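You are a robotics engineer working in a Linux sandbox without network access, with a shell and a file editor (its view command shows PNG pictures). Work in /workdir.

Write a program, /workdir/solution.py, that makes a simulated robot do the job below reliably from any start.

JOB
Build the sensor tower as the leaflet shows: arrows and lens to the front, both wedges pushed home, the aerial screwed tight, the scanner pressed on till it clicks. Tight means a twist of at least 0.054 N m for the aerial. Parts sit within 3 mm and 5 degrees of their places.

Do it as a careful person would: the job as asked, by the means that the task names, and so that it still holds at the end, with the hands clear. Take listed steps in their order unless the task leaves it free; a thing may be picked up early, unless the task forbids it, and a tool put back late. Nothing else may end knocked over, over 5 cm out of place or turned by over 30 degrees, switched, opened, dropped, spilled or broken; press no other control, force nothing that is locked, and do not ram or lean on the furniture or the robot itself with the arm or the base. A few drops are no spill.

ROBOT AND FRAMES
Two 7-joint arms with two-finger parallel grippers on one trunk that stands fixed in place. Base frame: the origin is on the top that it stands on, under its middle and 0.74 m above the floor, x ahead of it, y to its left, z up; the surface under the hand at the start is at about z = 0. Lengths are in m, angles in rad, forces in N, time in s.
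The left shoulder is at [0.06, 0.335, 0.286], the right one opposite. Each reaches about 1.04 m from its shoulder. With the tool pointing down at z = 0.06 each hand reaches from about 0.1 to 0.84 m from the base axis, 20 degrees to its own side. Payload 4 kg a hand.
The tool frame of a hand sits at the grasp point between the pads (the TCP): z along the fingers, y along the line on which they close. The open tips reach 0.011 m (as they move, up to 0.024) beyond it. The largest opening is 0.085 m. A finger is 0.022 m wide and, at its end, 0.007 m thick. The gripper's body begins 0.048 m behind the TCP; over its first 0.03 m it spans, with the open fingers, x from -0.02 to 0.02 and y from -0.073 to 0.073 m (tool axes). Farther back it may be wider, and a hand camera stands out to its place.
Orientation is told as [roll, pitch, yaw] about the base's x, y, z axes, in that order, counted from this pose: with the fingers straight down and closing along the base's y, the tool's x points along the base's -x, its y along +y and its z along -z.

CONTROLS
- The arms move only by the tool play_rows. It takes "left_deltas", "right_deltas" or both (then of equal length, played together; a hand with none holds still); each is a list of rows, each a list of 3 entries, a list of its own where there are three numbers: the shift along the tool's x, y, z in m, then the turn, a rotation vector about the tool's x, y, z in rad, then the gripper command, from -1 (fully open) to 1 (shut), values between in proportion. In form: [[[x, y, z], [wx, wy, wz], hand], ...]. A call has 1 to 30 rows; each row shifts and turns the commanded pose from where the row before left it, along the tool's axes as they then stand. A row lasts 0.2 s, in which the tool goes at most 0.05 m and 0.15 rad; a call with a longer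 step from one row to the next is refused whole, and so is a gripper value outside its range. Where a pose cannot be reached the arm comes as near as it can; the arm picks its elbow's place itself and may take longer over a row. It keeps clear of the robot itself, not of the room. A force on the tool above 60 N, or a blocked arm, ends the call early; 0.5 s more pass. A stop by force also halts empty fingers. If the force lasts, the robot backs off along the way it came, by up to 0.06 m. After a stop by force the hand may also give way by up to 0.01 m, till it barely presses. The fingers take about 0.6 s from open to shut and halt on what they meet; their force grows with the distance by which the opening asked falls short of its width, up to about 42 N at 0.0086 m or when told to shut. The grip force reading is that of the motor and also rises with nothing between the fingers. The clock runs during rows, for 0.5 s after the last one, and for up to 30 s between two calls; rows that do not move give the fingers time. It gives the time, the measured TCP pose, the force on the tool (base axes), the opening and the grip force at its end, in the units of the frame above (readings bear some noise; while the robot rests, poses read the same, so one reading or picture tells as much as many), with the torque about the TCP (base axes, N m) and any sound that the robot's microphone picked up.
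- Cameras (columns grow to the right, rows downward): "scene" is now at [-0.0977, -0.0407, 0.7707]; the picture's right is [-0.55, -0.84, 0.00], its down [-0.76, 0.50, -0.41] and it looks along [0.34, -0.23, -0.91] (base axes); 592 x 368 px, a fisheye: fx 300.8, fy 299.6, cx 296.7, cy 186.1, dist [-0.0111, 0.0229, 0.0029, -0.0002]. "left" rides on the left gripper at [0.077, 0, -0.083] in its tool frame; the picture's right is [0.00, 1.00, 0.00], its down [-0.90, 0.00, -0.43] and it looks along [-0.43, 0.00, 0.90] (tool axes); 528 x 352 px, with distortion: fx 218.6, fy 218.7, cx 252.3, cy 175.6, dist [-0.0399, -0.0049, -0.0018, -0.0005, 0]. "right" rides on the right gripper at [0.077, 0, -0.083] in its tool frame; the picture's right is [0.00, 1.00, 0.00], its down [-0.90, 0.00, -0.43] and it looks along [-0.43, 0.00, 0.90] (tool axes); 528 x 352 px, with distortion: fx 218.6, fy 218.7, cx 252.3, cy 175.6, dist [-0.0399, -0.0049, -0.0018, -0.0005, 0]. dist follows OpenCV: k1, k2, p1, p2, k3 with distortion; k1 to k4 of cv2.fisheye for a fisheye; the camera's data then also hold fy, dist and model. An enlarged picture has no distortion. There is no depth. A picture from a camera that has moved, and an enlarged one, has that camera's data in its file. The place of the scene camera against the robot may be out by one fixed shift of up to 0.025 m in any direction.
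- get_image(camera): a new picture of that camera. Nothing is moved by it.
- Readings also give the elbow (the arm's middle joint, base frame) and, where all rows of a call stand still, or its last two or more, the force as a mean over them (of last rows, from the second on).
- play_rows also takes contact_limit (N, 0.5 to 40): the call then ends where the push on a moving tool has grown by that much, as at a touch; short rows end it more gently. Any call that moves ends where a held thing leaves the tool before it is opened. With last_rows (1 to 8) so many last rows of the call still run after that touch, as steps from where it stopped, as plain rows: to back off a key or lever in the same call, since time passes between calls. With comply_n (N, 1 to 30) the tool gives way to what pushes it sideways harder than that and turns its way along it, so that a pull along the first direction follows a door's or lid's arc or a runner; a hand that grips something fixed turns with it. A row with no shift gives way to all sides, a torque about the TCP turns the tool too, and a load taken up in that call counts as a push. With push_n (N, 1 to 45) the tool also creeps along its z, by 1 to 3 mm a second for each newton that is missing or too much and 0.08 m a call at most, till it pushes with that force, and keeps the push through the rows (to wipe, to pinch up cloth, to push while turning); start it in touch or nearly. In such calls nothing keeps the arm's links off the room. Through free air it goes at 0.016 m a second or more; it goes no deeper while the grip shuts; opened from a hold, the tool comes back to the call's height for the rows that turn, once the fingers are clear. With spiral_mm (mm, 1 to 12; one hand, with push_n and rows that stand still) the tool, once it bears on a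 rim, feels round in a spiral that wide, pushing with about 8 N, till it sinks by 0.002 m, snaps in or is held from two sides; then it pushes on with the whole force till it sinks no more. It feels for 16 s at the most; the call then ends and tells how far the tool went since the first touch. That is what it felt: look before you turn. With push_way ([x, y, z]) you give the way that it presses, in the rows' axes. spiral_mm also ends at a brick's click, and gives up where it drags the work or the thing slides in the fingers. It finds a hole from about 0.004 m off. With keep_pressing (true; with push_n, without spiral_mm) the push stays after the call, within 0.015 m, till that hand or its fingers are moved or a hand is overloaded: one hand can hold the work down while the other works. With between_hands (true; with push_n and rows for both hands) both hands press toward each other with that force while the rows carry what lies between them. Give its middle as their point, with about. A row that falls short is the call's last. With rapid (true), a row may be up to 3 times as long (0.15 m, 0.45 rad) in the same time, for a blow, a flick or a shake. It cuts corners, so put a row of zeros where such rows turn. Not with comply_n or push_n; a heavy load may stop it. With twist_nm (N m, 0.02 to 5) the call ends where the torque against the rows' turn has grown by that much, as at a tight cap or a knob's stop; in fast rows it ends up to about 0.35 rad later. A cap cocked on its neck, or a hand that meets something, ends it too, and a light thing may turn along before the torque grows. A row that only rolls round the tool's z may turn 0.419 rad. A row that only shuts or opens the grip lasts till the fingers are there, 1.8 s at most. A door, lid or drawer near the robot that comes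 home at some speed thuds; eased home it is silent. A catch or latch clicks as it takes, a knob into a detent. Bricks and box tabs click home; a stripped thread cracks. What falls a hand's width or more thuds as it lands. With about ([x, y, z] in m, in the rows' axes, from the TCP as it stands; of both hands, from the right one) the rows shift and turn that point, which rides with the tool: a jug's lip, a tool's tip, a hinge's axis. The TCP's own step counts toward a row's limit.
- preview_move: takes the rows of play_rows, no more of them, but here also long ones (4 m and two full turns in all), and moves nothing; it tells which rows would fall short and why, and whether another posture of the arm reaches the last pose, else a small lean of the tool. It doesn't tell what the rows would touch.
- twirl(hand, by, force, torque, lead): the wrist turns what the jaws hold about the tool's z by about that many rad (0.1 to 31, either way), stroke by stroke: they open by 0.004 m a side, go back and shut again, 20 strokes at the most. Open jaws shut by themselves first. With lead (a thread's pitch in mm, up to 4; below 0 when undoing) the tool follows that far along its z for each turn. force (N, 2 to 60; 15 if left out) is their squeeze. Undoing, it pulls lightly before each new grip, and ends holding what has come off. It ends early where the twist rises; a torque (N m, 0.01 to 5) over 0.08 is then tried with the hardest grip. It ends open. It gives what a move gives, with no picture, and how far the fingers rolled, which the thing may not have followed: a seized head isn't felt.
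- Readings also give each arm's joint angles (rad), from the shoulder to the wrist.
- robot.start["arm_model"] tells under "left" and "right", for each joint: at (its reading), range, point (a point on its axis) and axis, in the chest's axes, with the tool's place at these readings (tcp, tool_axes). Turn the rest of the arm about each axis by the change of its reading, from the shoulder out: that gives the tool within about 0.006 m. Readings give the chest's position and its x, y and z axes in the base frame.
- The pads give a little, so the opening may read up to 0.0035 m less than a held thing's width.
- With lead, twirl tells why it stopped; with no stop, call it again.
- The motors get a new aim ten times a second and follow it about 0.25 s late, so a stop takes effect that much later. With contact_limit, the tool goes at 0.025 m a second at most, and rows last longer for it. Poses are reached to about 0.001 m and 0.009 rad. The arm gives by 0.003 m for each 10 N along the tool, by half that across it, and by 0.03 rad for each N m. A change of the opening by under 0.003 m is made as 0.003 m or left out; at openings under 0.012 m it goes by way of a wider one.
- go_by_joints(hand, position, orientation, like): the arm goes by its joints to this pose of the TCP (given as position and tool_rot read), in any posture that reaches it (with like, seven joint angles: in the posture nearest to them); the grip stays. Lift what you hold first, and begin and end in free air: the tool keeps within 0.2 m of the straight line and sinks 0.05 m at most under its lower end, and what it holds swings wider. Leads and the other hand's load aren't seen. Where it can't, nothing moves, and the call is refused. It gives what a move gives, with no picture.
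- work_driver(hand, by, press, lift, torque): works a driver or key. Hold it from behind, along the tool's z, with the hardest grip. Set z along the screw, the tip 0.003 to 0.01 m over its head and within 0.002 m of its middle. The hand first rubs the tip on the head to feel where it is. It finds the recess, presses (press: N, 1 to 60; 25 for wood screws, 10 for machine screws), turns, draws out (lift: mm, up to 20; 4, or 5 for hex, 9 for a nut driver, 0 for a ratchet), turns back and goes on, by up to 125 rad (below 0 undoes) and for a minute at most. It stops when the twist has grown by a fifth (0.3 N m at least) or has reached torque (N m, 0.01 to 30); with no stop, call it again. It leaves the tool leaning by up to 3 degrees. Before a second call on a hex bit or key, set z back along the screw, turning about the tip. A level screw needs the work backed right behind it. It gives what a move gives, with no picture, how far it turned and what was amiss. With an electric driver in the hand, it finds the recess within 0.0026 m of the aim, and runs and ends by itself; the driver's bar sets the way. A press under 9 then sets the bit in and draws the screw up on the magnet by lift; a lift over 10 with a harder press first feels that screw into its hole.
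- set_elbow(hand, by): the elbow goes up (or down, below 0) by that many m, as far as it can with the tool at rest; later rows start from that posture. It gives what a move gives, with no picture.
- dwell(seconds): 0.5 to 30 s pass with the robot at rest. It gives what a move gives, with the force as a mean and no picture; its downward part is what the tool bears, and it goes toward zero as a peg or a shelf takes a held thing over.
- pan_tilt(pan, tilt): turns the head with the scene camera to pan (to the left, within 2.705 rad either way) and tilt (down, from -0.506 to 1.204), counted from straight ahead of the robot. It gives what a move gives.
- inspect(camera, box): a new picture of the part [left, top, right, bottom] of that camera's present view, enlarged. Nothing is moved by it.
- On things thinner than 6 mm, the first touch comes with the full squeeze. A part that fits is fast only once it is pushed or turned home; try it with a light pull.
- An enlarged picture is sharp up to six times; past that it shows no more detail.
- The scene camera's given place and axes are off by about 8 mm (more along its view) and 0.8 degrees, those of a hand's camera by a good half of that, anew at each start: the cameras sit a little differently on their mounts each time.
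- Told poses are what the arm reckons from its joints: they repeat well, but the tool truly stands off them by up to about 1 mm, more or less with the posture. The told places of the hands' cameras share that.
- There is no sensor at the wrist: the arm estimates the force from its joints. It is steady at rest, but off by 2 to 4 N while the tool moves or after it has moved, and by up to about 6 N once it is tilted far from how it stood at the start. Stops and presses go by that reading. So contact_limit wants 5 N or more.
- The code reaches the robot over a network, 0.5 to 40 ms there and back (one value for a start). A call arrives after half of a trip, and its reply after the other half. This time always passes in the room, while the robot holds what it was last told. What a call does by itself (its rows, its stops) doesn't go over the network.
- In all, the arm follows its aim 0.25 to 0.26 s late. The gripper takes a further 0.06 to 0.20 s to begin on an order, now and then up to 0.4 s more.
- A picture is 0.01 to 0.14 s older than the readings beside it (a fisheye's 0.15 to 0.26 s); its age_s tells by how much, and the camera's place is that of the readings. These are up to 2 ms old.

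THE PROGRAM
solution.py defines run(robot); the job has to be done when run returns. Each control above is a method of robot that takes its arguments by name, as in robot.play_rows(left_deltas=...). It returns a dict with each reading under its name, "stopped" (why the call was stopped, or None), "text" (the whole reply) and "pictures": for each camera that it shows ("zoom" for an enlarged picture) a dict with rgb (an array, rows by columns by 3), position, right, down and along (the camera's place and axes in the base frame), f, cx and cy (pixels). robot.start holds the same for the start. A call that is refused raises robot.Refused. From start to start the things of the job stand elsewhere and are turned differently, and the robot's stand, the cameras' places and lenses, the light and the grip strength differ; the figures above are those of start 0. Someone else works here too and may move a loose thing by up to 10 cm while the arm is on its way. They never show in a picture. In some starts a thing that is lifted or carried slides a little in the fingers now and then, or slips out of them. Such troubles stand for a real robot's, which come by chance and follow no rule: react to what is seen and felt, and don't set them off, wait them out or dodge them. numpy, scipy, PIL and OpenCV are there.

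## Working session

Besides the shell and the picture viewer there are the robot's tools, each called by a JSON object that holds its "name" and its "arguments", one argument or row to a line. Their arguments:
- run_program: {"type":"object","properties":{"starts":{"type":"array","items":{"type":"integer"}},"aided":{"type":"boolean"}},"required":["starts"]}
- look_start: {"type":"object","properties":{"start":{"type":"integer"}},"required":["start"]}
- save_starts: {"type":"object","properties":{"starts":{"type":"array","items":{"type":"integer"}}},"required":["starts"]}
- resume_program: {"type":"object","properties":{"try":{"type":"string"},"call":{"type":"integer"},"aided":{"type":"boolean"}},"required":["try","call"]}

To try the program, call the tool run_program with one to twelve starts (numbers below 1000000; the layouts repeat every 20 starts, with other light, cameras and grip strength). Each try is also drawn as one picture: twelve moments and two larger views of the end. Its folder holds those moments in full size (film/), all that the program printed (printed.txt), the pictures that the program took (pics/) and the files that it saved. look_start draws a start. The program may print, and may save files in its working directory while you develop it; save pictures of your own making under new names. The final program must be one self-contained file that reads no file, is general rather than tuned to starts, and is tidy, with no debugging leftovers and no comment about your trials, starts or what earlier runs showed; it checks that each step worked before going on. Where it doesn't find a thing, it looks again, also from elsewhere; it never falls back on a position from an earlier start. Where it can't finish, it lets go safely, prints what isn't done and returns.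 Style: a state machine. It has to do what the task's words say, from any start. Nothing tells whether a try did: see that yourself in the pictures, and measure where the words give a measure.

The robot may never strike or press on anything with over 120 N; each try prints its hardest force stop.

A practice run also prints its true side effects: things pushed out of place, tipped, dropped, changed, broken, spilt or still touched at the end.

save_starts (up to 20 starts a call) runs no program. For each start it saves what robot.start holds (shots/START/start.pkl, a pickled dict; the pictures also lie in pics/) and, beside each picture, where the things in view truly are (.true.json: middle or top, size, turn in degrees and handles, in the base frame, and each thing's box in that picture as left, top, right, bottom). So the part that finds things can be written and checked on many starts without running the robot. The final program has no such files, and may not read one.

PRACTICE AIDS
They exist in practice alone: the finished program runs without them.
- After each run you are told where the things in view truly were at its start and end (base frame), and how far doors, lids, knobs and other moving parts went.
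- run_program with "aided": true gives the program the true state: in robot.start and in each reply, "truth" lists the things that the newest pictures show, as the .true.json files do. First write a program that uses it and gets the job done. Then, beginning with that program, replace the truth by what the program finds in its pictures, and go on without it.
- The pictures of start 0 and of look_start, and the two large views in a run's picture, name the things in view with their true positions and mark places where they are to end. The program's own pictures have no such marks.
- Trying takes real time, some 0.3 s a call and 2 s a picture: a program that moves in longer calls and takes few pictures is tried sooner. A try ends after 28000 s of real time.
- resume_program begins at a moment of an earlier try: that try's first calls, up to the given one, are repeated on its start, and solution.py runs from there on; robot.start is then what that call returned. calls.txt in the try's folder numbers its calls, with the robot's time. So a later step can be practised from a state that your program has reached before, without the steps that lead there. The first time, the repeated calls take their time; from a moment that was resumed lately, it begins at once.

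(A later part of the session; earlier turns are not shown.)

{"name": "run_program", "arguments": {
  "starts": [132,140,141,142,143,144,145,146,147,148,149,150]
}}

```text
start 132: the program ran to its end; ended at 723 s after 350 calls; force stops 0; side effects: none; picture: runs/028_start132/film.png
truly, at the start (base frame, m): tower base middle [0.3, 0.033, 0.011], turned -90.0 degrees; gyro module middle [0.132, -0.116, 0.011], turned 161.0 degrees; tabbed side wall middle [0.365, 0.339, 0.07], turned -89.0 degrees; tabbed side wall middle [0.415, 0.339, 0.07], turned -89.0 degrees; notched front panel middle [0.265, 0.337, 0.047], turned -89.0 degrees; windowed rear panel middle [0.315, 0.338, 0.047], turned -89.0 degrees; camera middle [0.195, -0.229, 0.015], turned 60.0 degrees; roof plate middle [0.375, -0.17, 0.012], turned -90.0 degrees; wedge middle [0.242, -0.325, 0.013], turned -124.0 degrees; wedge middle [0.459, -0.294, 0.013], turned -55.0 degrees; laser scanner middle [0.155, 0.175, 0.024], turned -122.0 degrees; aerial middle [0.391, 0.247, 0.055], turned -89.0 degrees; leaflet middle [0.574, -0.011, 0.133], turned -92.0 degrees; panel holder middle [0.34, 0.323, 0.017], turned -89.0 degrees
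truly, at the end (base frame, m): tower base middle [0.296, 0.033, 0.011], turned -92.0 degrees; tabbed side wall middle [0.294, -0.011, 0.063], turned 178.0 degrees; tabbed side wall middle [0.297, 0.079, 0.063], turned 178.0 degrees; notched front panel middle [0.251, 0.035, 0.052], turned -92.0 degrees; windowed rear panel middle [0.341, 0.032, 0.052], turned -92.0 degrees; camera middle [0.245, 0.035, 0.071], turned -92.0 degrees; roof plate middle [0.295, 0.033, 0.099], turned -91.0 degrees; wedge middle [0.297, 0.082, 0.112], turned 89.0 degrees; wedge middle [0.294, -0.014, 0.112], turned -91.0 degrees; laser scanner middle [0.295, 0.033, 0.123], turned -164.0 degrees; aerial middle [0.34, -0.024, 0.145], turned -58.0 degrees
The tower is built.
calls 350 cpu 41

start 140: the program ran to its end; ended at 710 s after 316 calls; force stops 0; side effects: none; picture: runs/028_start140/film.png
truly, at the start (base frame, m): tower base middle [0.229, -0.056, 0.011], turned -177.0 degrees; gyro module middle [0.167, -0.197, 0.011], turned 52.0 degrees; tabbed side wall middle [0.375, 0.195, 0.07], turned -90.0 degrees; tabbed side wall middle [0.425, 0.195, 0.07], turned -90.0 degrees; notched front panel middle [0.275, 0.195, 0.047], turned -90.0 degrees; windowed rear panel middle [0.325, 0.195, 0.047], turned -90.0 degrees; camera middle [0.406, -0.02, 0.015], turned -122.0 degrees; roof plate middle [0.405, -0.272, 0.012], turned -88.0 degrees; wedge middle [0.294, -0.314, 0.013], turned -118.0 degrees; wedge middle [0.328, -0.436, 0.013], turned -97.0 degrees; laser scanner middle [0.189, 0.128, 0.024], turned -82.0 degrees; aerial middle [0.4, 0.103, 0.055], turned -90.0 degrees; leaflet middle [0.584, -0.055, 0.133], turned -90.0 degrees; panel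 holder middle [0.35, 0.18, 0.017], turned -90.0 degrees
truly, at the end (base frame, m): tower base middle [0.229, -0.056, 0.011], turned -177.0 degrees; tabbed side wall middle [0.184, -0.058, 0.063], turned -87.0 degrees; tabbed side wall middle [0.274, -0.052, 0.063], turned -87.0 degrees; windowed rear panel middle [0.232, -0.1, 0.052], turned -177.0 degrees; camera middle [0.226, -0.005, 0.071], turned -177.0 degrees; roof plate middle [0.229, -0.055, 0.099], turned -177.0 degrees; wedge middle [0.277, -0.052, 0.112], turned 3.0 degrees; wedge middle [0.181, -0.058, 0.112], turned -176.0 degrees; laser scanner middle [0.229, -0.055, 0.123], turned -74.0 degrees; aerial middle [0.176, -0.104, 0.145], turned -24.0 degrees
The tower is built.
calls 316 cpu 35

start 141: the program ran to its end; ended at 773 s after 342 calls; force stops 0; side effects: none; picture: runs/028_start141/film.png
truly, at the start (base frame, m): tower base middle [0.251, 0.091, 0.011], turned -102.0 degrees; gyro module middle [0.0, 0.116, 0.011], turned 135.0 degrees; tabbed side wall middle [0.269, 0.354, 0.07], turned -94.0 degrees; tabbed side wall middle [0.319, 0.351, 0.07], turned -94.0 degrees; notched front panel middle [0.169, 0.361, 0.047], turned -94.0 degrees; windowed rear panel middle [0.219, 0.358, 0.047], turned -94.0 degrees; camera middle [0.087, -0.083, 0.015], turned 111.0 degrees; roof plate middle [0.253, -0.118, 0.012], turned -91.0 degrees; wedge middle [0.217, -0.293, 0.013], turned -88.0 degrees; wedge middle [0.346, -0.202, 0.013], turned -80.0 degrees; laser scanner middle [0.082, 0.103, 0.024], turned -77.0 degrees; aerial middle [0.287, 0.261, 0.055], turned -94.0 degrees; leaflet middle [0.478, 0.017, 0.133], turned -92.0 degrees; panel holder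 middle [0.243, 0.341, 0.017], turned -94.0 degrees
truly, at the end (base frame, m): tower base middle [0.25, 0.092, 0.011], turned -102.0 degrees; tabbed side wall middle [0.24, 0.048, 0.063], turned 168.0 degrees; tabbed side wall middle [0.259, 0.136, 0.063], turned 168.0 degrees; notched front panel middle [0.206, 0.102, 0.052], turned 77.0 degrees; camera middle [0.2, 0.103, 0.071], turned -102.0 degrees; roof plate middle [0.25, 0.092, 0.099], turned -102.0 degrees; wedge middle [0.239, 0.045, 0.112], turned -103.0 degrees; wedge middle [0.26, 0.139, 0.112], turned 78.0 degrees; laser scanner middle [0.25, 0.092, 0.123], turned -90.0 degrees; aerial middle [0.283, 0.027, 0.145], turned -145.0 degrees
The tower is built.
calls 342 cpu 62

start 142: the program ran to its end; ended at 683 s after 327 calls; force stops 0; side effects: none; picture: runs/028_start142/film.png
truly, at the start (base frame, m): tower base middle [0.31, -0.067, 0.011], turned -86.0 degrees; gyro module middle [0.097, -0.195, 0.011], turned -145.0 degrees; tabbed side wall middle [0.367, 0.205, 0.07], turned -93.0 degrees; tabbed side wall middle [0.417, 0.202, 0.07], turned -93.0 degrees; notched front panel middle [0.267, 0.209, 0.047], turned -93.0 degrees; windowed rear panel middle [0.317, 0.207, 0.047], turned -93.0 degrees; camera middle [0.179, -0.134, 0.015], turned -66.0 degrees; roof plate middle [0.35, -0.278, 0.012], turned -95.0 degrees; wedge middle [0.219, -0.282, 0.013], turned -124.0 degrees; wedge middle [0.333, -0.449, 0.013], turned -100.0 degrees; laser scanner middle [0.106, 0.017, 0.024], turned -103.0 degrees; aerial middle [0.387, 0.112, 0.055], turned -93.0 degrees; leaflet middle [0.572, -0.132, 0.133], turned -88.0 degrees; panel holder middle [0.341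, 0.191, 0.017], turned -93.0 degrees
truly, at the end (base frame, m): tower base middle [0.31, -0.068, 0.011], turned -86.0 degrees; tabbed side wall middle [0.313, -0.113, 0.063], turned -176.0 degrees; tabbed side wall middle [0.307, -0.023, 0.063], turned -176.0 degrees; notched front panel middle [0.265, -0.072, 0.052], turned -86.0 degrees; windowed rear panel middle [0.355, -0.066, 0.052], turned -86.0 degrees; camera middle [0.26, -0.072, 0.071], turned -86.0 degrees; roof plate middle [0.31, -0.069, 0.099], turned -85.0 degrees; wedge middle [0.306, -0.021, 0.112], turned 95.0 degrees; wedge middle [0.314, -0.118, 0.112], turned -85.0 degrees; laser scanner middle [0.31, -0.069, 0.123], turned -173.0 degrees; aerial middle [0.36, -0.121, 0.145], turned -84.0 degrees
The tower is built.
calls 327 cpu 35

start 143: the program ran to its end; ended at 822 s after 366 calls; force stops 0; side effects: none; picture: runs/028_start143/film.png
truly, at the start (base frame, m): tower base middle [0.276, 0.034, 0.011], turned -94.0 degrees; gyro module middle [0.081, 0.046, 0.011], turned 120.0 degrees; tabbed side wall middle [0.38, 0.325, 0.07], turned -87.0 degrees; tabbed side wall middle [0.429, 0.327, 0.07], turned -87.0 degrees; notched front panel middle [0.28, 0.32, 0.047], turned -87.0 degrees; windowed rear panel middle [0.33, 0.322, 0.047], turned -87.0 degrees; camera middle [0.079, -0.098, 0.015], turned 135.0 degrees; roof plate middle [0.371, -0.173, 0.012], turned -99.0 degrees; wedge middle [0.322, -0.317, 0.013], turned -118.0 degrees; wedge middle [0.261, -0.246, 0.013], turned -95.0 degrees; laser scanner middle [0.191, 0.2, 0.024], turned -101.0 degrees; aerial middle [0.409, 0.234, 0.055], turned -87.0 degrees; leaflet middle [0.572, -0.027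, 0.133], turned -92.0 degrees; panel holder middle [0.355, 0.309, 0.017], turned -87.0 degrees
truly, at the end (base frame, m): tower base middle [0.273, 0.034, 0.011], turned -94.0 degrees; tabbed side wall middle [0.27, -0.011, 0.063], turned 176.0 degrees; tabbed side wall middle [0.276, 0.079, 0.063], turned 177.0 degrees; notched front panel middle [0.228, 0.037, 0.052], turned -94.0 degrees; windowed rear panel middle [0.318, 0.032, 0.052], turned -94.0 degrees; camera middle [0.222, 0.038, 0.071], turned -94.0 degrees; roof plate middle [0.273, 0.035, 0.099], turned -93.0 degrees; wedge middle [0.276, 0.082, 0.112], turned 87.0 degrees; wedge middle [0.27, -0.013, 0.112], turned -94.0 degrees; laser scanner middle [0.273, 0.035, 0.123], turned -100.0 degrees; aerial middle [0.316, -0.024, 0.145], turned -137.0 degrees
carry: the arm was stopped: stopped (left hand): the held thing left the tool; the commanded pose is now the measured one
The tower is built.
calls 366 cpu 49

start 144: the program ran to its end; ended at 670 s after 315 calls; force stops 0; side effects: none; picture: runs/028_start144/film.png
truly, at the start (base frame, m): tower base middle [0.29, -0.009, 0.011], turned -89.0 degrees; gyro module middle [0.131, -0.133, 0.011], turned -97.0 degrees; tabbed side wall middle [0.382, 0.219, 0.07], turned -93.0 degrees; tabbed side wall middle [0.432, 0.216, 0.07], turned -93.0 degrees; notched front panel middle [0.282, 0.223, 0.047], turned -93.0 degrees; windowed rear panel middle [0.332, 0.221, 0.047], turned -93.0 degrees; camera middle [0.056, -0.113, 0.015], turned 13.0 degrees; roof plate middle [0.356, -0.217, 0.012], turned -80.0 degrees; wedge middle [0.267, -0.348, 0.013], turned -79.0 degrees; wedge middle [0.248, -0.235, 0.013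], turned -100.0 degrees; laser scanner middle [0.106, 0.004, 0.024], turned -85.0 degrees; aerial middle [0.403, 0.126, 0.055], turned -93.0 degrees; leaflet middle [0.584, -0.005, 0.133], turned -90.0 degrees; panel holder middle [0.357, 0.205, 0.017], turned -93.0 degrees
truly, at the end (base frame, m): tower base middle [0.29, -0.009, 0.011], turned -89.0 degrees; tabbed side wall middle [0.292, -0.054, 0.063], turned -178.0 degrees; tabbed side wall middle [0.288, 0.036, 0.063], turned -178.0 degrees; notched front panel middle [0.245, -0.01, 0.052], turned -88.0 degrees; windowed rear panel middle [0.335, -0.007, 0.052], turned -88.0 degrees; camera middle [0.24, -0.01, 0.071], turned -88.0 degrees; roof plate middle [0.29, -0.009, 0.099], turned -88.0 degrees; wedge middle [0.292, -0.056, 0.112], turned -88.0 degrees; wedge middle [0.288, 0.039, 0.112], turned 92.0 degrees; laser scanner middle [0.29, -0.009, 0.123], turned -83.0 degrees; aerial middle [0.338, -0.063, 0.145], turned -132.0 degrees
The tower is built.
calls 315 cpu 33

start 145: the program ran to its end; ended at 713 s after 332 calls; force stops 0; side effects: none; picture: runs/028_start145/film.png
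truly, at the start (base frame, m): tower base middle [0.368, 0.085, 0.011], turned -80.0 degrees; gyro module middle [0.178, -0.062, 0.011], turned 19.0 degrees; tabbed side wall middle [0.308, 0.393, 0.07], turned -83.0 degrees; tabbed side wall middle [0.357, 0.399, 0.07], turned -83.0 degrees; notched front panel middle [0.208, 0.38, 0.047], turned -83.0 degrees; windowed rear panel middle [0.258, 0.387, 0.047], turned -83.0 degrees; camera middle [0.169, 0.043, 0.015], turned -140.0 degrees; roof plate middle [0.371, -0.127, 0.012], turned -84.0 degrees; wedge middle [0.238, -0.235, 0.013], turned -88.0 degrees; wedge middle [0.485, -0.197, 0.013], turned -65.0 degrees; laser scanner middle [0.2, 0.211, 0.024], turned -80.0 degrees; aerial middle [0.344, 0.305, 0.055], turned -83.0 degrees; leaflet middle [0.584, 0.095, 0.133], turned -90.0 degrees; panel holder middle [0.285, 0.375, 0.017], turned -83.0 degrees
truly, at the end (base frame, m): tower base middle [0.364, 0.086, 0.011], turned -80.0 degrees; gyro module middle [0.365, 0.086, 0.028], turned -80.0 degrees; tabbed side wall middle [0.372, 0.042, 0.063], turned -170.0 degrees; tabbed side wall middle [0.356, 0.13, 0.063], turned -170.0 degrees; notched front panel middle [0.32, 0.078, 0.052], turned -80.0 degrees; windowed rear panel middle [0.409, 0.094, 0.052], turned -80.0 degrees; camera middle [0.314, 0.077, 0.071], turned -80.0 degrees; roof plate middle [0.364, 0.086, 0.099], turned -80.0 degrees; wedge middle [0.373, 0.038, 0.112], turned -80.0 degrees; wedge middle [0.356, 0.133, 0.112], turned 100.0 degrees; laser scanner middle [0.364, 0.086, 0.123], turned -120.0 degrees; aerial middle [0.419, 0.039, 0.145], turned -139.0 degrees
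The tower is built.
calls 332 cpu 39

start 146: the program ran to its end; ended at 720 s after 330 calls; force stops 0; side effects: none; picture: runs/028_start146/film.png
truly, at the start (base frame, m): tower base middle [0.316, -0.083, 0.011], turned 178.0 degrees; gyro module middle [0.151, -0.241, 0.011], turned 132.0 degrees; tabbed side wall middle [0.345, 0.246, 0.07], turned -79.0 degrees; tabbed side wall middle [0.394, 0.255, 0.07], turned -79.0 degrees; notched front panel middle [0.247, 0.226, 0.047], turned -79.0 degrees; windowed rear panel middle [0.296, 0.236, 0.047], turned -79.0 degrees; camera middle [0.174, -0.08, 0.015], turned 80.0 degrees; roof plate middle [0.358, -0.274, 0.012], turned -97.0 degrees; wedge middle [0.247, -0.387, 0.013], turned -64.0 degrees; wedge middle [0.418, -0.43, 0.013], turned -93.0 degrees; laser scanner middle [0.153, 0.076, 0.024], turned -88.0 degrees; aerial middle [0.388, 0.16, 0.055], turned -79.0 degrees; leaflet middle [0.572, -0.048, 0.133], turned -89.0 degrees; panel holder middle [0.324, 0.226, 0.017], turned -79.0 degrees
truly, at the end (base frame, m): tower base middle [0.317, -0.081, 0.011], turned 178.0 degrees; tabbed side wall middle [0.272, -0.079, 0.063], turned -92.0 degrees; tabbed side wall middle [0.362, -0.082, 0.063], turned -92.0 degrees; windowed rear panel middle [0.315, -0.126, 0.052], turned 177.0 degrees; camera middle [0.319, -0.03, 0.071], turned 177.0 degrees; roof plate middle [0.317, -0.081, 0.099], turned 178.0 degrees; wedge middle [0.366, -0.083, 0.112], turned -2.0 degrees; wedge middle [0.269, -0.079, 0.112], turned 178.0 degrees; laser scanner middle [0.317, -0.081, 0.123], turned -94.0 degrees; aerial middle [0.259, -0.125, 0.145], turned -31.0 degrees
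The tower is built.
calls 330 cpu 37

start 147: the program ran to its end; ended at 663 s after 312 calls; force stops 0; side effects: none; picture: runs/028_start147/film.png
truly, at the start (base frame, m): tower base middle [0.269, -0.074, 0.011], turned -91.0 degrees; gyro module middle [0.418, -0.04, 0.011], turned -93.0 degrees; tabbed side wall middle [0.383, 0.23, 0.07], turned -90.0 degrees; tabbed side wall middle [0.433, 0.23, 0.07], turned -90.0 degrees; notched front panel middle [0.283, 0.231, 0.047], turned -90.0 degrees; windowed rear panel middle [0.333, 0.231, 0.047], turned -90.0 degrees; camera middle [0.101, -0.142, 0.015], turned 173.0 degrees; roof plate middle [0.34, -0.278, 0.012], turned -87.0 degrees; wedge middle [0.299, -0.42, 0.013], turned -105.0 degrees; wedge middle [0.482, -0.351, 0.013], turned -52.0 degrees; laser scanner middle [0.267, 0.071, 0.024], turned -100.0 degrees; aerial middle [0.408, 0.138, 0.055], turned -90.0 degrees; leaflet middle [0.584, -0.055, 0.133], turned -90.0 degrees; panel holder middle [0.358, 0.215, 0.017], turned -90.0 degrees
truly, at the end (base frame, m): tower base middle [0.269, -0.074, 0.011], turned -91.0 degrees; gyro module middle [0.269, -0.074, 0.028], turned -91.0 degrees; tabbed side wall middle [0.268, -0.119, 0.063], turned 179.0 degrees; tabbed side wall middle [0.269, -0.029, 0.063], turned 179.0 degrees; notched front panel middle [0.223, -0.073, 0.052], turned -91.0 degrees; windowed rear panel middle [0.313, -0.074, 0.052], turned -91.0 degrees; camera middle [0.218, -0.073, 0.071], turned -91.0 degrees; roof plate middle [0.268, -0.074, 0.099], turned -90.0 degrees; wedge middle [0.268, -0.122, 0.112], turned -90.0 degrees; wedge middle [0.268, -0.026, 0.112], turned 90.0 degrees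; laser scanner middle [0.268, -0.074, 0.123], turned -92.0 degrees; aerial middle [0.314, -0.13, 0.145], turned -90.0 degrees
The tower is built.
calls 312 cpu 35

start 148: the program ran to its end; ended at 900 s after 402 calls; force stops 0; side effects: none; picture: runs/028_start148/film.png
truly, at the start (base frame, m): tower base middle [0.339, 0.088, 0.011], turned -91.0 degrees; gyro module middle [0.069, -0.085, 0.011], turned -110.0 degrees; tabbed side wall middle [0.381, 0.311, 0.07], turned -89.0 degrees; tabbed side wall middle [0.431, 0.311, 0.07], turned -89.0 degrees; notched front panel middle [0.281, 0.31, 0.047], turned -89.0 degrees; windowed rear panel middle [0.331, 0.31, 0.047], turned -89.0 degrees; camera middle [0.239, -0.09, 0.015], turned -4.0 degrees; roof plate middle [0.391, -0.164, 0.012], turned -86.0 degrees; wedge middle [0.226, -0.289, 0.013], turned -114.0 degrees; wedge middle [0.408, -0.308, 0.013], turned -97.0 degrees; laser scanner middle [0.161, 0.111, 0.024], turned -90.0 degrees; aerial middle [0.406, 0.219, 0.055], turned -89.0 degrees; panel holder middle [0.356, 0.295, 0.017], turned -89.0 degrees; leaflet middle [0.582, 0.037, 0.133], turned -89.0 degrees
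truly, at the end (base frame, m): tower base middle [0.338, 0.088, 0.011], turned -91.0 degrees; tabbed side wall middle [0.336, 0.043, 0.063], turned -1.0 degrees; tabbed side wall middle [0.339, 0.133, 0.063], turned 179.0 degrees; notched front panel middle [0.293, 0.09, 0.052], turned -91.0 degrees; windowed rear panel middle [0.383, 0.088, 0.052], turned -91.0 degrees; camera middle [0.287, 0.09, 0.071], turned -91.0 degrees; roof plate middle [0.337, 0.089, 0.099], turned -91.0 degrees; wedge middle [0.338, 0.138, 0.112], turned 89.0 degrees; wedge middle [0.336, 0.041, 0.112], turned -91.0 degrees; laser scanner middle [0.337, 0.089, 0.123], turned -89.0 degrees; aerial middle [0.382, 0.032, 0.145], turned -134.0 degrees
carry: the arm was stopped: stopped (left hand): the held thing left the tool; the commanded pose is now the measured one
lift: the hand was stopped: stopped in row 8 (right hand): the held thing left the tool; the commanded pose is now the measured one
The tower is built.
calls 402 cpu 62

start 149: the program ran to its end; ended at 676 s after 316 calls; force stops 0; side effects: none; picture: runs/028_start149/film.png
truly, at the start (base frame, m): tower base middle [0.313, 0.091, 0.011], turned -100.0 degrees; gyro module middle [0.169, 0.14, 0.011], turned -146.0 degrees; tabbed side wall middle [0.372, 0.389, 0.07], turned -79.0 degrees; tabbed side wall middle [0.421, 0.398, 0.07], turned -79.0 degrees; notched front panel middle [0.274, 0.37, 0.047], turned -79.0 degrees; windowed rear panel middle [0.323, 0.379, 0.047], turned -79.0 degrees; camera middle [0.113, -0.116, 0.015], turned -102.0 degrees; roof plate middle [0.366, -0.123, 0.012], turned -94.0 degrees; wedge middle [0.28, -0.278, 0.013], turned -90.0 degrees; wedge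 middle [0.406, -0.276, 0.013], turned -73.0 degrees; laser scanner middle [0.134, 0.242, 0.024], turned -143.0 degrees; aerial middle [0.414, 0.303, 0.055], turned -79.0 degrees; leaflet middle [0.584, 0.095, 0.133], turned -90.0 degrees; panel holder middle [0.35, 0.369, 0.017], turned -79.0 degrees
truly, at the end (base frame, m): tower base middle [0.312, 0.09, 0.011], turned -100.0 degrees; tabbed side wall middle [0.304, 0.046, 0.063], turned 170.0 degrees; tabbed side wall middle [0.319, 0.135, 0.063], turned 170.0 degrees; notched front panel middle [0.268, 0.099, 0.052], turned -100.0 degrees; windowed rear panel middle [0.356, 0.083, 0.052], turned -100.0 degrees; camera middle [0.261, 0.1, 0.071], turned -100.0 degrees; roof plate middle [0.312, 0.091, 0.099], turned -100.0 degrees; wedge middle [0.304, 0.043, 0.112], turned -101.0 degrees; wedge middle [0.32, 0.138, 0.112], turned 80.0 degrees; laser scanner middle [0.312, 0.091, 0.123], turned -178.0 degrees; aerial middle [0.348, 0.028, 0.145], turned -114.0 degrees
The tower is built.
calls 316 cpu 40

start 150: the program ran to its end; ended at 838 s after 387 calls; force stops 0; side effects: none; picture: runs/028_start150/film.png
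truly, at the start (base frame, m): tower base middle [0.328, 0.079, 0.011], turned 88.0 degrees; gyro module middle [0.186, 0.031, 0.011], turned -74.0 degrees; tabbed side wall middle [0.38, 0.312, 0.07], turned -90.0 degrees; tabbed side wall middle [0.43, 0.312, 0.07], turned -90.0 degrees; notched front panel middle [0.28, 0.311, 0.047], turned -90.0 degrees; windowed rear panel middle [0.33, 0.311, 0.047], turned -90.0 degrees; camera middle [0.122, 0.06, 0.015], turned -141.0 degrees; roof plate middle [0.336, -0.124, 0.012], turned -94.0 degrees; wedge middle [0.249, -0.275, 0.013], turned -108.0 degrees; wedge middle [0.437, -0.167, 0.013], turned -70.0 degrees; laser scanner middle [0.164, 0.207, 0.024], turned -1.0 degrees; aerial middle [0.406, 0.22, 0.055], turned -90.0 degrees; leaflet middle [0.58, 0.094, 0.133], turned -88.0 degrees; panel holder middle [0.356, 0.297, 0.017], turned -90.0 degrees
truly, at the end (base frame, m): tower base middle [0.329, 0.082, 0.011], turned 88.0 degrees; tabbed side wall middle [0.331, 0.128, 0.063], turned 178.0 degrees; tabbed side wall middle [0.327, 0.038, 0.063], turned 178.0 degrees; notched front panel middle [0.374, 0.081, 0.052], turned -93.0 degrees; windowed rear panel middle [0.284, 0.085, 0.052], turned -93.0 degrees; roof plate middle [0.33, 0.083, 0.099], turned 87.0 degrees; wedge middle [0.328, 0.035, 0.112], turned -92.0 degrees; wedge middle [0.332, 0.131, 0.112], turned 87.0 degrees; laser scanner middle [0.33, 0.083, 0.123], turned -11.0 degrees; aerial middle [0.286, 0.141, 0.145], turned -91.0 degrees
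slide_in: the right wedge doesn't go in
pinch: the right wedge isn't home
The tower is built.
calls 387 cpu 45
```

```bash
cd /workdir; ls; ls runs | tail -15; wc -l dev/*.py; cat build.py; cat ed.py
```

```text
bak
build.py
bx.py
cal0.pkl
dev
ed.py
m.png
m2.png
mont.py
nv.py
o1.txt
o2.txt
off.py
pics
runs
shots
show.py
solution.py
start0
t1.py
t10.py
t11.py
t12.py
t13.py
t2.py
t20.py
t21.py
t22.py
t23.py
t24.py
t25.py
t26.py
t27.py
t28.py
t3.py
t30.py
t31.py
t32.py
t33.py
t34.py
t35.py
t36.py
t37.py
t38.py
t39.py
t4.py
t40.py
t41.py
t42.py
t5.py
t6.py
t7.py
t8.py
t9.py
tab.py
th.py
027_start129
027_start131
027_start132
028_start132
028_start140
028_start141
028_start142
028_start143
028_start144
028_start145
028_start146
028_start147
028_start148
028_start149
028_start150
   279 dev/a_geom.py
   197 dev/b_parts.py
   317 dev/c_vision.py
   190 dev/d_arm.py
   140 dev/dbg.py
    32 dev/e1.py
    36 dev/e2.py
    46 dev/e3.py
    63 dev/e4.py
     8 dev/e5.py
    43 dev/e6.py
   399 dev/e_world.py
   310 dev/f_sight.py
   470 dev/g_job.py
    14 dev/hdr.py
    42 dev/kin0.py
    56 dev/lib0.py
    29 dev/meas.py
    92 dev/vis1.py
    14 dev/x1.py
    15 dev/x2.py
    34 dev/x3.py
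    15 dev/x4.py
  2841 total
import sys,re
mods=['hdr','a_geom','b_parts','c_vision','d_arm','e_world','f_sight','g_job']
src=''.join(open(f'/workdir/dev/{m}.py').read() for m in mods)
if 'final' in sys.argv:
    src=''.join(l for l in src.splitlines(True) if not l.rstrip().endswith('#DBG'))
else:
    dbg=open('/workdir/dev/dbg.py').read()
    opts=[a for a in sys.argv[1:] if a.startswith('{')]; sys.argv=[a for a in sys.argv if not a.startswith('{')]
    if opts: dbg=dbg.replace('DROPS = {}','DROPS = '+opts[0])
    if len(sys.argv)>2: dbg=dbg.replace('RESUME = None',f'RESUME = ("{sys.argv[1]}", {sys.argv[2]})')
    src+='\n\n'+dbg
open('/workdir/solution.py','w').write(src)
compile(src,'s','exec'); print(len(src.splitlines()),'lines')
def sub(p,*pairs):
    p='/workdir/dev/'+p+'.py'; s=open(p).read()
    for a,b in pairs:
        assert s.count(a)==1,(p,a,s.count(a))
        s=s.replace(a,b)
    open(p,'w').write(s)
```

```bash
cd /workdir; grep -n -i "wedge" runs/028_start150/notes.txt | head -60; cat runs/028_start150/printed.txt | tail -40 | cut -c1-250
```

```text
63:   seek WEDGE [(1.87), (1.84), (1.8), (1.8), (1.13)] [ 250.7 -275.6   -0.    -0.     0.  -107.7]
64:   seek WEDGE [(1.8), (1.8), (1.13), (1.1), (1.06)] [ 437.9 -167.2   -0.     0.     0.   -69.5]
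468:== approach left wedge call 194 t=351.1
476:== grasp left wedge call 198 t=360.6
487:== lift left wedge call 203 t=367.3
490:== carry left wedge call 204 t=370.6
492:== lower left wedge call 205 t=373.4
511:== slide_in left wedge call 212 t=377.8
521:== release left wedge call 215 t=379.7
526:== pinch left wedge call 217 t=384.4
542:== verify left wedge call 225 t=405.4
545:   sits left wedge 1.71 [ 0.4   0.56  1.56 -0.76 -0.3  -0.09]
546:== choose left wedge call 226 t=405.4
547:== approach right wedge call 226 t=405.4
554:== grasp right wedge call 229 t=410.5
565:== lift right wedge call 234 t=417.6
568:== carry right wedge call 235 t=420.9
570:== lower right wedge call 236 t=428.4
589:== slide_in right wedge call 243 t=434.3
601:!! the right wedge doesn't go in
602:== recover right wedge call 246 t=436.2
603:== withdraw right wedge call 246 t=436.2
609:== carry right wedge call 248 t=440.9
611:== lower right wedge call 249 t=441.9
631:== slide_in right wedge call 256 t=452.3
641:== release right wedge call 259 t=454.2
646:== pinch right wedge call 261 t=458.9
658:!! the right wedge isn't home
659:== recover right wedge call 267 t=473.2
664:== survey right wedge call 269 t=477.8
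676:== choose right wedge call 277 t=480.5
677:== search right wedge call 277 t=480.5
688:== search right wedge call 284 t=501.1
701:== choose right wedge call 291 t=529.9
702:== approach right wedge call 291 t=529.9
710:== grasp right wedge call 295 t=548.5
721:== lift right wedge call 300 t=555.1
724:== carry right wedge call 301 t=558.5
728:== lower right wedge call 304 t=571.7
747:== slide_in right wedge call 311 t=576.0
757:== release right wedge call 314 t=577.9
762:== pinch right wedge call 316 t=582.8
778:== verify right wedge call 324 t=603.9
781:   sits right wedge 1.82 [ 0.61 -0.13  1.69 -1.15 -0.85 -0.12]
782:== choose right wedge call 325 t=603.9
925:   sits left wedge 1.7 [ 0.74 -0.17  0.57 -0.11 -0.5   0.  ]
926:   sits right wedge 1.75 [ 1.17  0.43  0.76  0.09 -0.48  0.28]
slide_in: the right wedge doesn't go in
pinch: the right wedge isn't home
The tower is built.
calls 387 cpu 45
```

```bash
cd /workdir; sed -n 547,782p runs/028_start150/notes.txt | cut -c1-220
```

```text
== approach right wedge call 226 t=405.4
      #227 t=406.6 play_rows left 1  p=[326.1  30.  207.3] F=[1.1, 2.4, -0.3] gap=0.0284 gf=0.0   
      error [-0.13 -0.21 -1.4   0.03 -0.06 -0.01]
      #228 t=410.5 go_by_joints left   p=[ 443.3 -183.   101.1] F=[0.8, 1.8, 0.4] gap=0.0284 gf=0.1   
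      #229 view left f=626
   round [(1.95), (1.1)] [0. 0.]
   loose 1.95 [-2.18 -1.22 -0.23  0.01 -0.06 -0.31] [ 436.  -165.6   -0.2    0.    -0.1  -69.9]
== grasp right wedge call 229 t=410.5
      #230 t=411.3 play_rows left 1  p=[ 441.5 -180.8  101.5] F=[1.2, 0.2, 0.4] gap=0.0284 gf=0.0   
      error [-0.22  0.05 -0.09 -0.12  0.23  0.08]
      #231 t=415.6 play_rows left 19 {'contact_limit': 7} p=[ 441.7 -181.    31.8] F=[0.2, 1.4, -0.4] gap=0.0284 gf=0.2   
      error [-0.04 -0.06 -0.39 -0.18  0.11  0.08]
      #232 view left f=399
   loose 1.94 [-0.53  0.29 -0.   -0.01 -0.05  0.13] [ 436.1 -165.    -0.3   -0.    -0.1  -69.7]
      #233 t=416.5 play_rows left 1  p=[ 441.6 -180.8   31.9] F=[0.1, 1.2, -0.4] gap=0.0284 gf=0.1   
      error [ 0.31  0.3  -0.47 -0.17  0.06  0.21]
      #234 t=417.6 play_rows left 1  p=[ 441.4 -180.5   32. ] F=[0.9, 1.2, 0.6] gap=0.0128 gf=42.7   
      error [-0.04  0.38 -0.58 -0.17  0.06  0.21]
== lift right wedge call 234 t=417.6
      #235 t=420.9 play_rows left 14 {'contact_limit': 15} p=[ 441.6 -180.2   86.8] F=[0.8, 1.4, -1.2] gap=0.0128 gf=42.8   
      error [-0.26  0.09 -0.38 -0.17  0.06  0.21]
== carry right wedge call 235 t=420.9
      #236 t=428.4 go_by_joints left   p=[333.2 172.5 175.5] F=[1.1, 0.9, -0.2] gap=0.0128 gf=42.3   
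== lower right wedge call 236 t=428.4
      #237 view left f=654
      guess 0.73 0.73 [-0.13  0.09  0.28  0.37 -0.04  0.08]
   held 0.73 [ 0.03  0.09  0.06  0.4  -0.01  0.1 ]
      #238 view left f=545
   tower 0.82 [-0.33  0.61 -0.23 -0.12 -0.04 -0.05]
   mates 0.77 [-0.11 -0.38 -0.01 -0.02  0.01  0.03]
      #239 t=429.4 play_rows left 1  p=[331.6 172.3 175. ] F=[0.5, 1.6, 0.6] gap=0.0128 gf=42.3   
      error [ 0.49 -0.5   0.46  0.08 -0.13 -0.14]
      #240 t=431.7 play_rows left 9 {'contact_limit': 7} p=[332.4 171.7 132.7] F=[0.3, 1.0, -0.3] gap=0.0128 gf=42.8   
      error [-0.08  0.33  0.03  0.08 -0.13 -0.14]
      #241 view left f=654
      guess 0.74 0.8 [ 0.   -0.03 15.84 -0.06 -0.   -0.13]
   held 0.8 [ 0.   -0.03 15.84 -0.06 -0.   -0.13]
      #242 view left f=419
   tower 0.82 [ 0.17 -0.27  0.11  0.11 -0.08  0.05]
   mates 0.82 [-0.29 -0.17  0.06 -0.    0.    0.01]
      #243 t=434.3 play_rows left 9  p=[332.  171.9 149.3] F=[0.2, 1.5, -0.5] gap=0.0128 gf=42.7   
      error [ 0.32 -0.26 -0.43 -0.16 -0.22 -0.24]
== slide_in right wedge call 243 t=434.3
      #244 t=436.2 play_rows left 7 {'contact_limit': 10} p=[332.  160.9 149.1] F=[0.9, 5.0, 0.8] gap=0.0128 gf=42.5   
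      error [ 1.43  0.22 -0.43 -0.1   0.13 -0.23]
      #245 view left f=732
      guess 0.53 0.56 [-0.22 -0.1  -6.2  -0.09 -0.01  0.16]
      turned 0.73 [  0.64  -0.22   6.54   0.05 -22.61   0.13]
   held 0.53 [-0.01 -0.26  0.01 -0.5   0.   -0.17]
      #246 view left f=456
   tower 0.54 [-1.03 -0.34 -0.48  0.12 -0.21  0.14]
   tower 0.77 [-4.38  0.04  0.44 -0.04  0.24  0.05]
   mates 0.56 [-0.69  0.92  0.1   0.04 -0.04 -0.6 ]
   slid 20.9 [20.92 -1.48  0.98 -0.6  -0.32  0.96]
!! the right wedge doesn't go in
== recover right wedge call 246 t=436.2
== withdraw right wedge call 246 t=436.2
      #247 t=440.9 play_rows left 16 {'contact_limit': 20} p=[331.6 166.3 212. ] F=[0.1, 1.1, -0.7] gap=0.0128 gf=42.5   
      error [ 0.63 -0.48 -0.67 -0.1  -0.22 -0.24]
      #248 view left f=644
   tower 0.82 [ 2.56 -0.16 -0.6  -0.1  -0.2   0.03]
   mates 0.97 [-0.18 -0.63 -0.02 -0.   -0.03  0.06]
== carry right wedge call 248 t=440.9
      #249 t=441.9 go_by_joints left   p=[331.9 170.1 191.3] F=[0.9, 1.7, 1.4] gap=0.0128 gf=42.9   
== lower right wedge call 249 t=441.9
      #250 view left f=737
      guess 0.5 0.51 [-0.12  0.13  0.04  0.19 -0.   -0.03]
      turned 0.82 [ -1.52   0.5    9.19  -0.34 -23.38  -0.04]
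   held 0.82 [ -1.52   0.5    9.19  -0.34 -23.38  -0.04]
      #251 view left f=594
   tower 0.85 [ 0.26 -0.01 -0.09 -0.02 -0.17  0.02]
   mates 0.87 [-0.04 -0.11  0.02 -0.01  0.02  0.04]
      #252 t=448.8 play_rows left 28  p=[331.8 161.9 198.7] F=[0.3, 0.0, 0.1] gap=0.0128 gf=43.0   
      error [ 0.26  0.49  0.54  0.16 -0.11 -0.07]
      #253 t=451.1 play_rows left 9 {'contact_limit': 7} p=[332.  161.7 156.7] F=[1.3, 1.0, 0.6] gap=0.0128 gf=42.6   
      error [ 0.32  0.69 -0.07  0.27 -0.11 -0.07]
      #254 view left f=781
      guess 0.78 0.78 [-0.1  -0.19  0.33 -0.41 -0.01 -0.03]
   held 0.78 [-0.02 -0.26  0.   -0.45 -0.   -0.05]
      #255 view left f=452
   tower 0.87 [-0.56  0.95 -0.17  0.2   0.05 -0.02]
   mates 0.79 [-0.62 -0.91 -0.01  0.    0.01 -0.03]
      #256 t=452.3 play_rows left 2  p=[331.7 159.7 156.5] F=[0.8, 1.6, 0.5] gap=0.0128 gf=43.2   
      error [-0.59 -0.35 -0.55 -0.09 -0.18  0.17]
== slide_in right wedge call 256 t=452.3
      #257 t=454.2 play_rows left 7 {'contact_limit': 10} p=[331.4 148.1 156.9] F=[-0.3, 3.2, 0.0] gap=0.0128 gf=42.5   
      error [ 0.12 -0.16 -0.92 -0.09 -0.06  0.17]
      #258 view left f=781
      guess 0.75 0.78 [-0.31  0.04  1.15 -0.13 -0.08 -0.  ]
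   held 0.75 [-0.05  0.01  0.01 -0.13 -0.09 -0.01]
      #259 view left f=456
   tower 0.86 [ 0.38 -0.33 -0.11  0.01 -0.83 -0.  ]
   mates 0.61 [-0.39  0.28  0.03 -0.    0.02 -0.11]
   slid 15.4 [15.4  -0.76  0.9  -0.16  0.99 -0.1 ]
== release right wedge call 259 t=454.2
      #260 t=455.4 play_rows left 1  p=[331.4 148.1 156.8] F=[-0.4, 1.8, -0.9] gap=0.0204 gf=0.1   
      error [ 0.08 -0.16 -0.83 -0.09 -0.06  0.17]
      #261 t=458.9 play_rows left 15 {'contact_limit': 12} p=[331.1 120.  221.6] F=[0.4, 1.2, -0.7] gap=0.0204 gf=0.1   
      error [ 0.24 -0.17 -1.46 -0.14 -0.06  0.27]
== pinch right wedge call 261 t=458.9
      #262 t=460.7 play_rows left 1  p=[331.1 120.1 221.5] F=[0.4, 1.1, -0.6] gap=0.07 gf=0.0   
      error [ 0.29 -0.17 -1.33 -0.12 -0.06  0.22]
      #263 t=466.9 go_by_joints left   p=[329.9 128.4 186. ] F=[0.9, 1.2, 0.6] gap=0.07 gf=0.1   
      #264 view left f=344
   tower 0.79 [ 0.68 -0.29  0.98 -0.01  0.9   0.  ]
      #265 t=467.9 play_rows left 2  p=[330.2 131.7 185.6] F=[1.2, 1.2, -0.2] gap=0.07 gf=0.1   
      error [-0.2   0.26  0.65 -0.04 -0.03 -0.05]
      #266 t=471.9 play_rows left 17 {'contact_limit': 7} p=[330.6 131.9 137. ] F=[1.2, 0.2, -0.5] gap=0.07 gf=0.1   
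      error [ 0.17  0.07 -0.75  0.07 -0.03 -0.05]
      #267 t=473.2 play_rows left 1  p=[330.6 130.9 137.5] F=[0.8, -1.8, 1.0] gap=0.0128 gf=42.5   
      error [ 0.21  1.07 -1.25 -0.04  0.09 -0.05]
!! the right wedge isn't home
== recover right wedge call 267 t=473.2
      #268 t=474.3 play_rows left 1  p=[330.7 131.8 137.2] F=[0.8, 0.7, 0.1] gap=0.0208 gf=0.1   
      error [ 0.27  0.17 -0.95 -0.04  0.09 -0.05]
      #269 t=477.8 play_rows left 15 {'contact_limit': 12} p=[329.9 132.2 207.6] F=[0.9, 1.9, -0.2] gap=0.0208 gf=0.1   
      error [-0.51 -0.25 -1.35 -0.16  0.09 -0.05]
== survey right wedge call 269 t=477.8
      #270 t=480.5 go_by_joints left   p=[467.6 329.3 693.4] F=[2.4, -0.9, 1.4] gap=0.0208 gf=0.0   
      #271 view scene f=356
      #272 view scene f=818
      #273 view scene f=910
      #274 view scene f=806
      #275 view scene f=927
      #276 view scene f=1005
      #277 view scene f=922
   still BASE 1.36 [ 3.06 -0.47  0.01  0.03  0.03  0.25]
   still HOLDER 1.81 [-0.06 -1.72  0.05  0.08 -0.11 -0.11]
   still SCANNER 1.82 [ 0.06  0.04 -0.    0.04 -0.03  0.56]
== choose right wedge call 277 t=480.5
== search right wedge call 277 t=480.5
      #278 t=487.6 go_by_joints left   p=[330.3 204.6 267.8] F=[-0.1, 0.8, -0.3] gap=0.0208 gf=0.0   
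      #279 view left f=489
   tower 0.82 [ 2.07 -0.22 -0.78  0.    0.03 -0.23]
      #280 view left f=458
      #281 t=494.1 go_by_joints left   p=[385.2 111.8 268.7] F=[0.3, 1.1, -0.3] gap=0.0208 gf=0.1   
      #282 view left f=328
      #283 t=501.1 go_by_joints left   p=[270.6 126.  268.8] F=[1.3, 0.1, 0.4] gap=0.0208 gf=0.0   
      #284 view left f=369
   heap [0.73 0.7  0.63 0.6  0.59 0.58 0.56 0.55 0.53 0.52]
   hunt [2.31 2.3  2.26 2.06 2.04 1.95 1.94 1.94] 27
== search right wedge call 284 t=501.1
      #285 t=516.7 go_by_joints left   p=[381.9 283.7 177.1] F=[0.6, 1.0, -0.1] gap=0.0208 gf=0.1   
      #286 view left f=386
   tower 0.87 [-0.46  1.02 -0.25  0.02 -0.01 -0.06]
      #287 view left f=620
      #288 t=523.3 go_by_joints left   p=[424.4 241.3 177.3] F=[0.2, 1.9, -0.3] gap=0.0208 gf=0.1   
      #289 view left f=617
      #290 t=529.9 go_by_joints left   p=[366.8 225.4 177. ] F=[1.9, 1.2, 0.1] gap=0.0208 gf=0.0   
      #291 view left f=537
   heap [0.95 0.9  0.79 0.77 0.75 0.73 0.71 0.71 0.7  0.68]
   hunt [2.35 2.35 2.33 1.84 1.71 1.7  1.7  1.68] 20
   twins [(1.88), (1.33), (1.33), (1.29)]
   finer [((1.88), array([390.3, 250. ,  13.2,   0.2,  -0.1, -61.4])), ((1.88), array([390.3, 250. ,  13.2,   0. ,  -0. , -61.5]))]
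== choose right wedge call 291 t=529.9
== approach right wedge call 291 t=529.9
      #292 t=533.7 play_rows left 1  p=[366.8 225.3 176.9] F=[1.9, 1.1, 0.0] gap=0.018 gf=0.0   
      error [-0.35 -0.07  0.23  0.11  0.   -0.09]
      #293 t=547.1 go_by_joints left   p=[397.7 235.3 184.7] F=[1.2, 0.5, -0.3] gap=0.018 gf=0.1   
      #294 t=548.5 go_by_joints left   p=[398.  236.1 114.9] F=[0.4, 1.2, -0.1] gap=0.018 gf=0.2   
      #295 view left f=613
   round [(1.88), (1.41)] [0. 0.]
   loose 1.88 [ 0.05  0.21 -0.09 -0.01 -0.03 -0.09] [390.5 250.   13.1  -0.   -0.  -61.6]
== grasp right wedge call 295 t=548.5
      #296 t=549.3 play_rows left 1  p=[398.1 236.  115.3] F=[0.5, 1.2, 0.0] gap=0.018 gf=0.1   
      error [ 0.48 -0.01 -0.51  0.11 -0.09 -0.08]
      #297 t=553.5 play_rows left 18 {'contact_limit': 7} p=[398.4 235.6  44.7] F=[0.7, 0.9, 0.5] gap=0.018 gf=0.0   
      error [ 0.02  0.07  0.09  0.11 -0.09 -0.08]
      #298 view left f=382
   loose 1.77 [ 0.36 -0.14  0.24  0.01  0.02 -0.07] [390.5 249.7  13.4   0.   -0.  -61.6]
      #299 t=554.2 play_rows left 1  p=[398.3 235.   44.9] F=[0.5, 1.1, 0.2] gap=0.018 gf=0.1   
      error [-0.09 -0.14  0.13  0.12 -0.1  -0.15]
      #300 t=555.1 play_rows left 1  p=[398.3 235.   44.8] F=[0.5, 1.0, 0.2] gap=0.0128 gf=42.7   
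      error [-0.09 -0.14  0.23  0.12 -0.1  -0.15]
== lift right wedge call 300 t=555.1
      #301 t=558.5 play_rows left 14 {'contact_limit': 15} p=[398.9 234.8  99.5] F=[0.7, 1.0, -0.8] gap=0.0128 gf=43.0   
      error [-0.55  0.29  0.53  0.12 -0.22 -0.15]
== carry right wedge call 301 t=558.5
      #302 t=560.3 go_by_joints left   p=[388.  248.1 103. ] F=[0.5, 1.0, 0.1] gap=0.0128 gf=43.1   
      #303 t=570.3 go_by_joints left   p=[229.9 250.9 148.5] F=[0.3, 1.5, 0.4] gap=0.0128 gf=42.9   
      #304 t=571.7 go_by_joints left   p=[332.1 172.  174.7] F=[1.2, 2.3, 0.5] gap=0.0128 gf=42.0   
== lower right wedge call 304 t=571.7
      #305 view left f=621
      guess 0.88 0.88 [ 0.31 -0.03  0.33 -0.55  0.01  0.43]
   held 0.88 [ 0.33 -0.03  0.2  -0.53 -0.02  0.43]
      #306 view left f=421
   tower 0.88 [ 1.42 -0.26  0.7   0.09 -0.06  0.14]
   mates 0.86 [ 0.83  0.13 -0.01  0.02 -0.    0.05]
      #307 t=572.7 play_rows left 1  p=[331.6 174.7 174.4] F=[0.8, 2.2, -0.4] gap=0.0128 gf=42.8   
      error [ 0.37  0.28  0.44  0.09 -0.12 -0.1 ]
      #308 t=575.0 play_rows left 9 {'contact_limit': 7} p=[332.2 175.  132.4] F=[1.3, 1.0, 0.5] gap=0.0128 gf=42.8   
      error [ 0.05 -0.32  0.11  0.09 -0.   -0.1 ]
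      #309 view left f=621
      guess 0.87 0.86 [ 0.11 -0.06 -0.15  0.09  0.03  0.1 ]
   held 0.87 [ 0.04 -0.07 -0.04  0.07  0.03  0.1 ]
      #310 view left f=286
   tower 0.91 [-0.67 -0.15  0.3  -0.03  0.17  0.01]
   mates 0.92 [ 0.53 -0.03 -0.08 -0.   -0.04 -0.12]
      #311 t=576.0 play_rows left 1  p=[331.7 173.9 132.4] F=[0.8, 1.3, 0.6] gap=0.0128 gf=43.2   
      error [ 0.59  0.45  0.05  0.11 -0.21 -0.15]
== slide_in right wedge call 311 t=576.0
      #312 t=577.9 play_rows left 7 {'contact_limit': 10} p=[332.4 162.  132.6] F=[0.5, 1.2, -0.4] gap=0.0128 gf=43.1   
      error [ 0.36 -0.81 -0.33  0.11 -0.21 -0.15]
      #313 view left f=618
      guess 0.87 0.86 [ 0.1   0.   -0.17  0.05 -0.02  0.03]
   held 0.87 [ 0.    0.   -0.04  0.04 -0.02  0.02]
      #314 view left f=309
   tower 0.9 [-0.11 -0.05 -0.27  0.03  0.02  0.05]
   mates 0.84 [ 0.4  -0.15 -0.04 -0.02 -0.03  0.31]
   slid 15.0 [14.96 -0.85  1.38 -0.17 -0.27 -0.34]
== release right wedge call 314 t=577.9
      #315 t=579.3 play_rows left 1  p=[332.4 162.3 132.5] F=[0.5, 1.2, -0.3] gap=0.0204 gf=0.0   
      error [ 0.06 -0.8  -0.23  0.11 -0.21 -0.15]
      #316 t=582.8 play_rows left 15 {'contact_limit': 12} p=[331.5 162.9 203.2] F=[0.5, 1.7, -1.5] gap=0.0204 gf=0.1   
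      error [-0.6  -0.37 -0.94  0.11 -0.21 -0.15]
== pinch right wedge call 316 t=582.8
      #317 t=584.0 play_rows left 1  p=[331.6 162.9 203.1] F=[0.4, 1.9, -1.5] gap=0.0688 gf=0.0   
      error [-0.6  -0.47 -0.84  0.11 -0.21 -0.15]
      #318 t=589.2 go_by_joints left   p=[330.6 134.3 185.4] F=[1.1, 1.8, 0.0] gap=0.0688 gf=0.1   
      #319 view left f=343
   tower 0.83 [ 0.19 -0.15 -0.05  0.06 -0.14 -0.04]
      #320 t=590.0 play_rows left 1  p=[330.6 134.3 185.5] F=[1.1, 1.9, 0.0] gap=0.0688 gf=0.1   
      error [ 0.44 -0.12  0.38  0.14 -0.04  0.07]
      #321 t=593.9 play_rows left 17 {'contact_limit': 7} p=[330.6 134.6 136.3] F=[1.8, 1.4, -0.2] gap=0.0688 gf=0.1   
      error [ 0.32  0.15 -0.42  0.14 -0.04  0.07]
      #322 t=599.4 play_rows left 1  p=[330.6 134.6 136.6] F=[1.6, 1.1, 0.3] gap=0.0264 gf=42.5   
      error [ 0.32  0.15 -0.72  0.14 -0.04 -0.04]
      #323 t=600.4 play_rows left 1  p=[330.6 134.6 136.5] F=[1.6, 1.4, -0.2] gap=0.0384 gf=0.0   
      error [ 0.32  0.15 -0.62  0.14 -0.04 -0.04]
      #324 t=603.9 play_rows left 15 {'contact_limit': 12} p=[330.9 134.7 207.6] F=[0.6, 1.0, 0.2] gap=0.0384 gf=0.1   
      error [ 0.22  0.3  -1.72  0.14 -0.04 -0.04]
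== verify right wedge call 324 t=603.9
      #325 view left f=384
   tower 0.87 [-0.15 -0.12  0.54  0.04  0.05 -0.06]
   sits right wedge 1.82 [ 0.61 -0.13  1.69 -1.15 -0.85 -0.12]
== choose right wedge call 325 t=603.9
```

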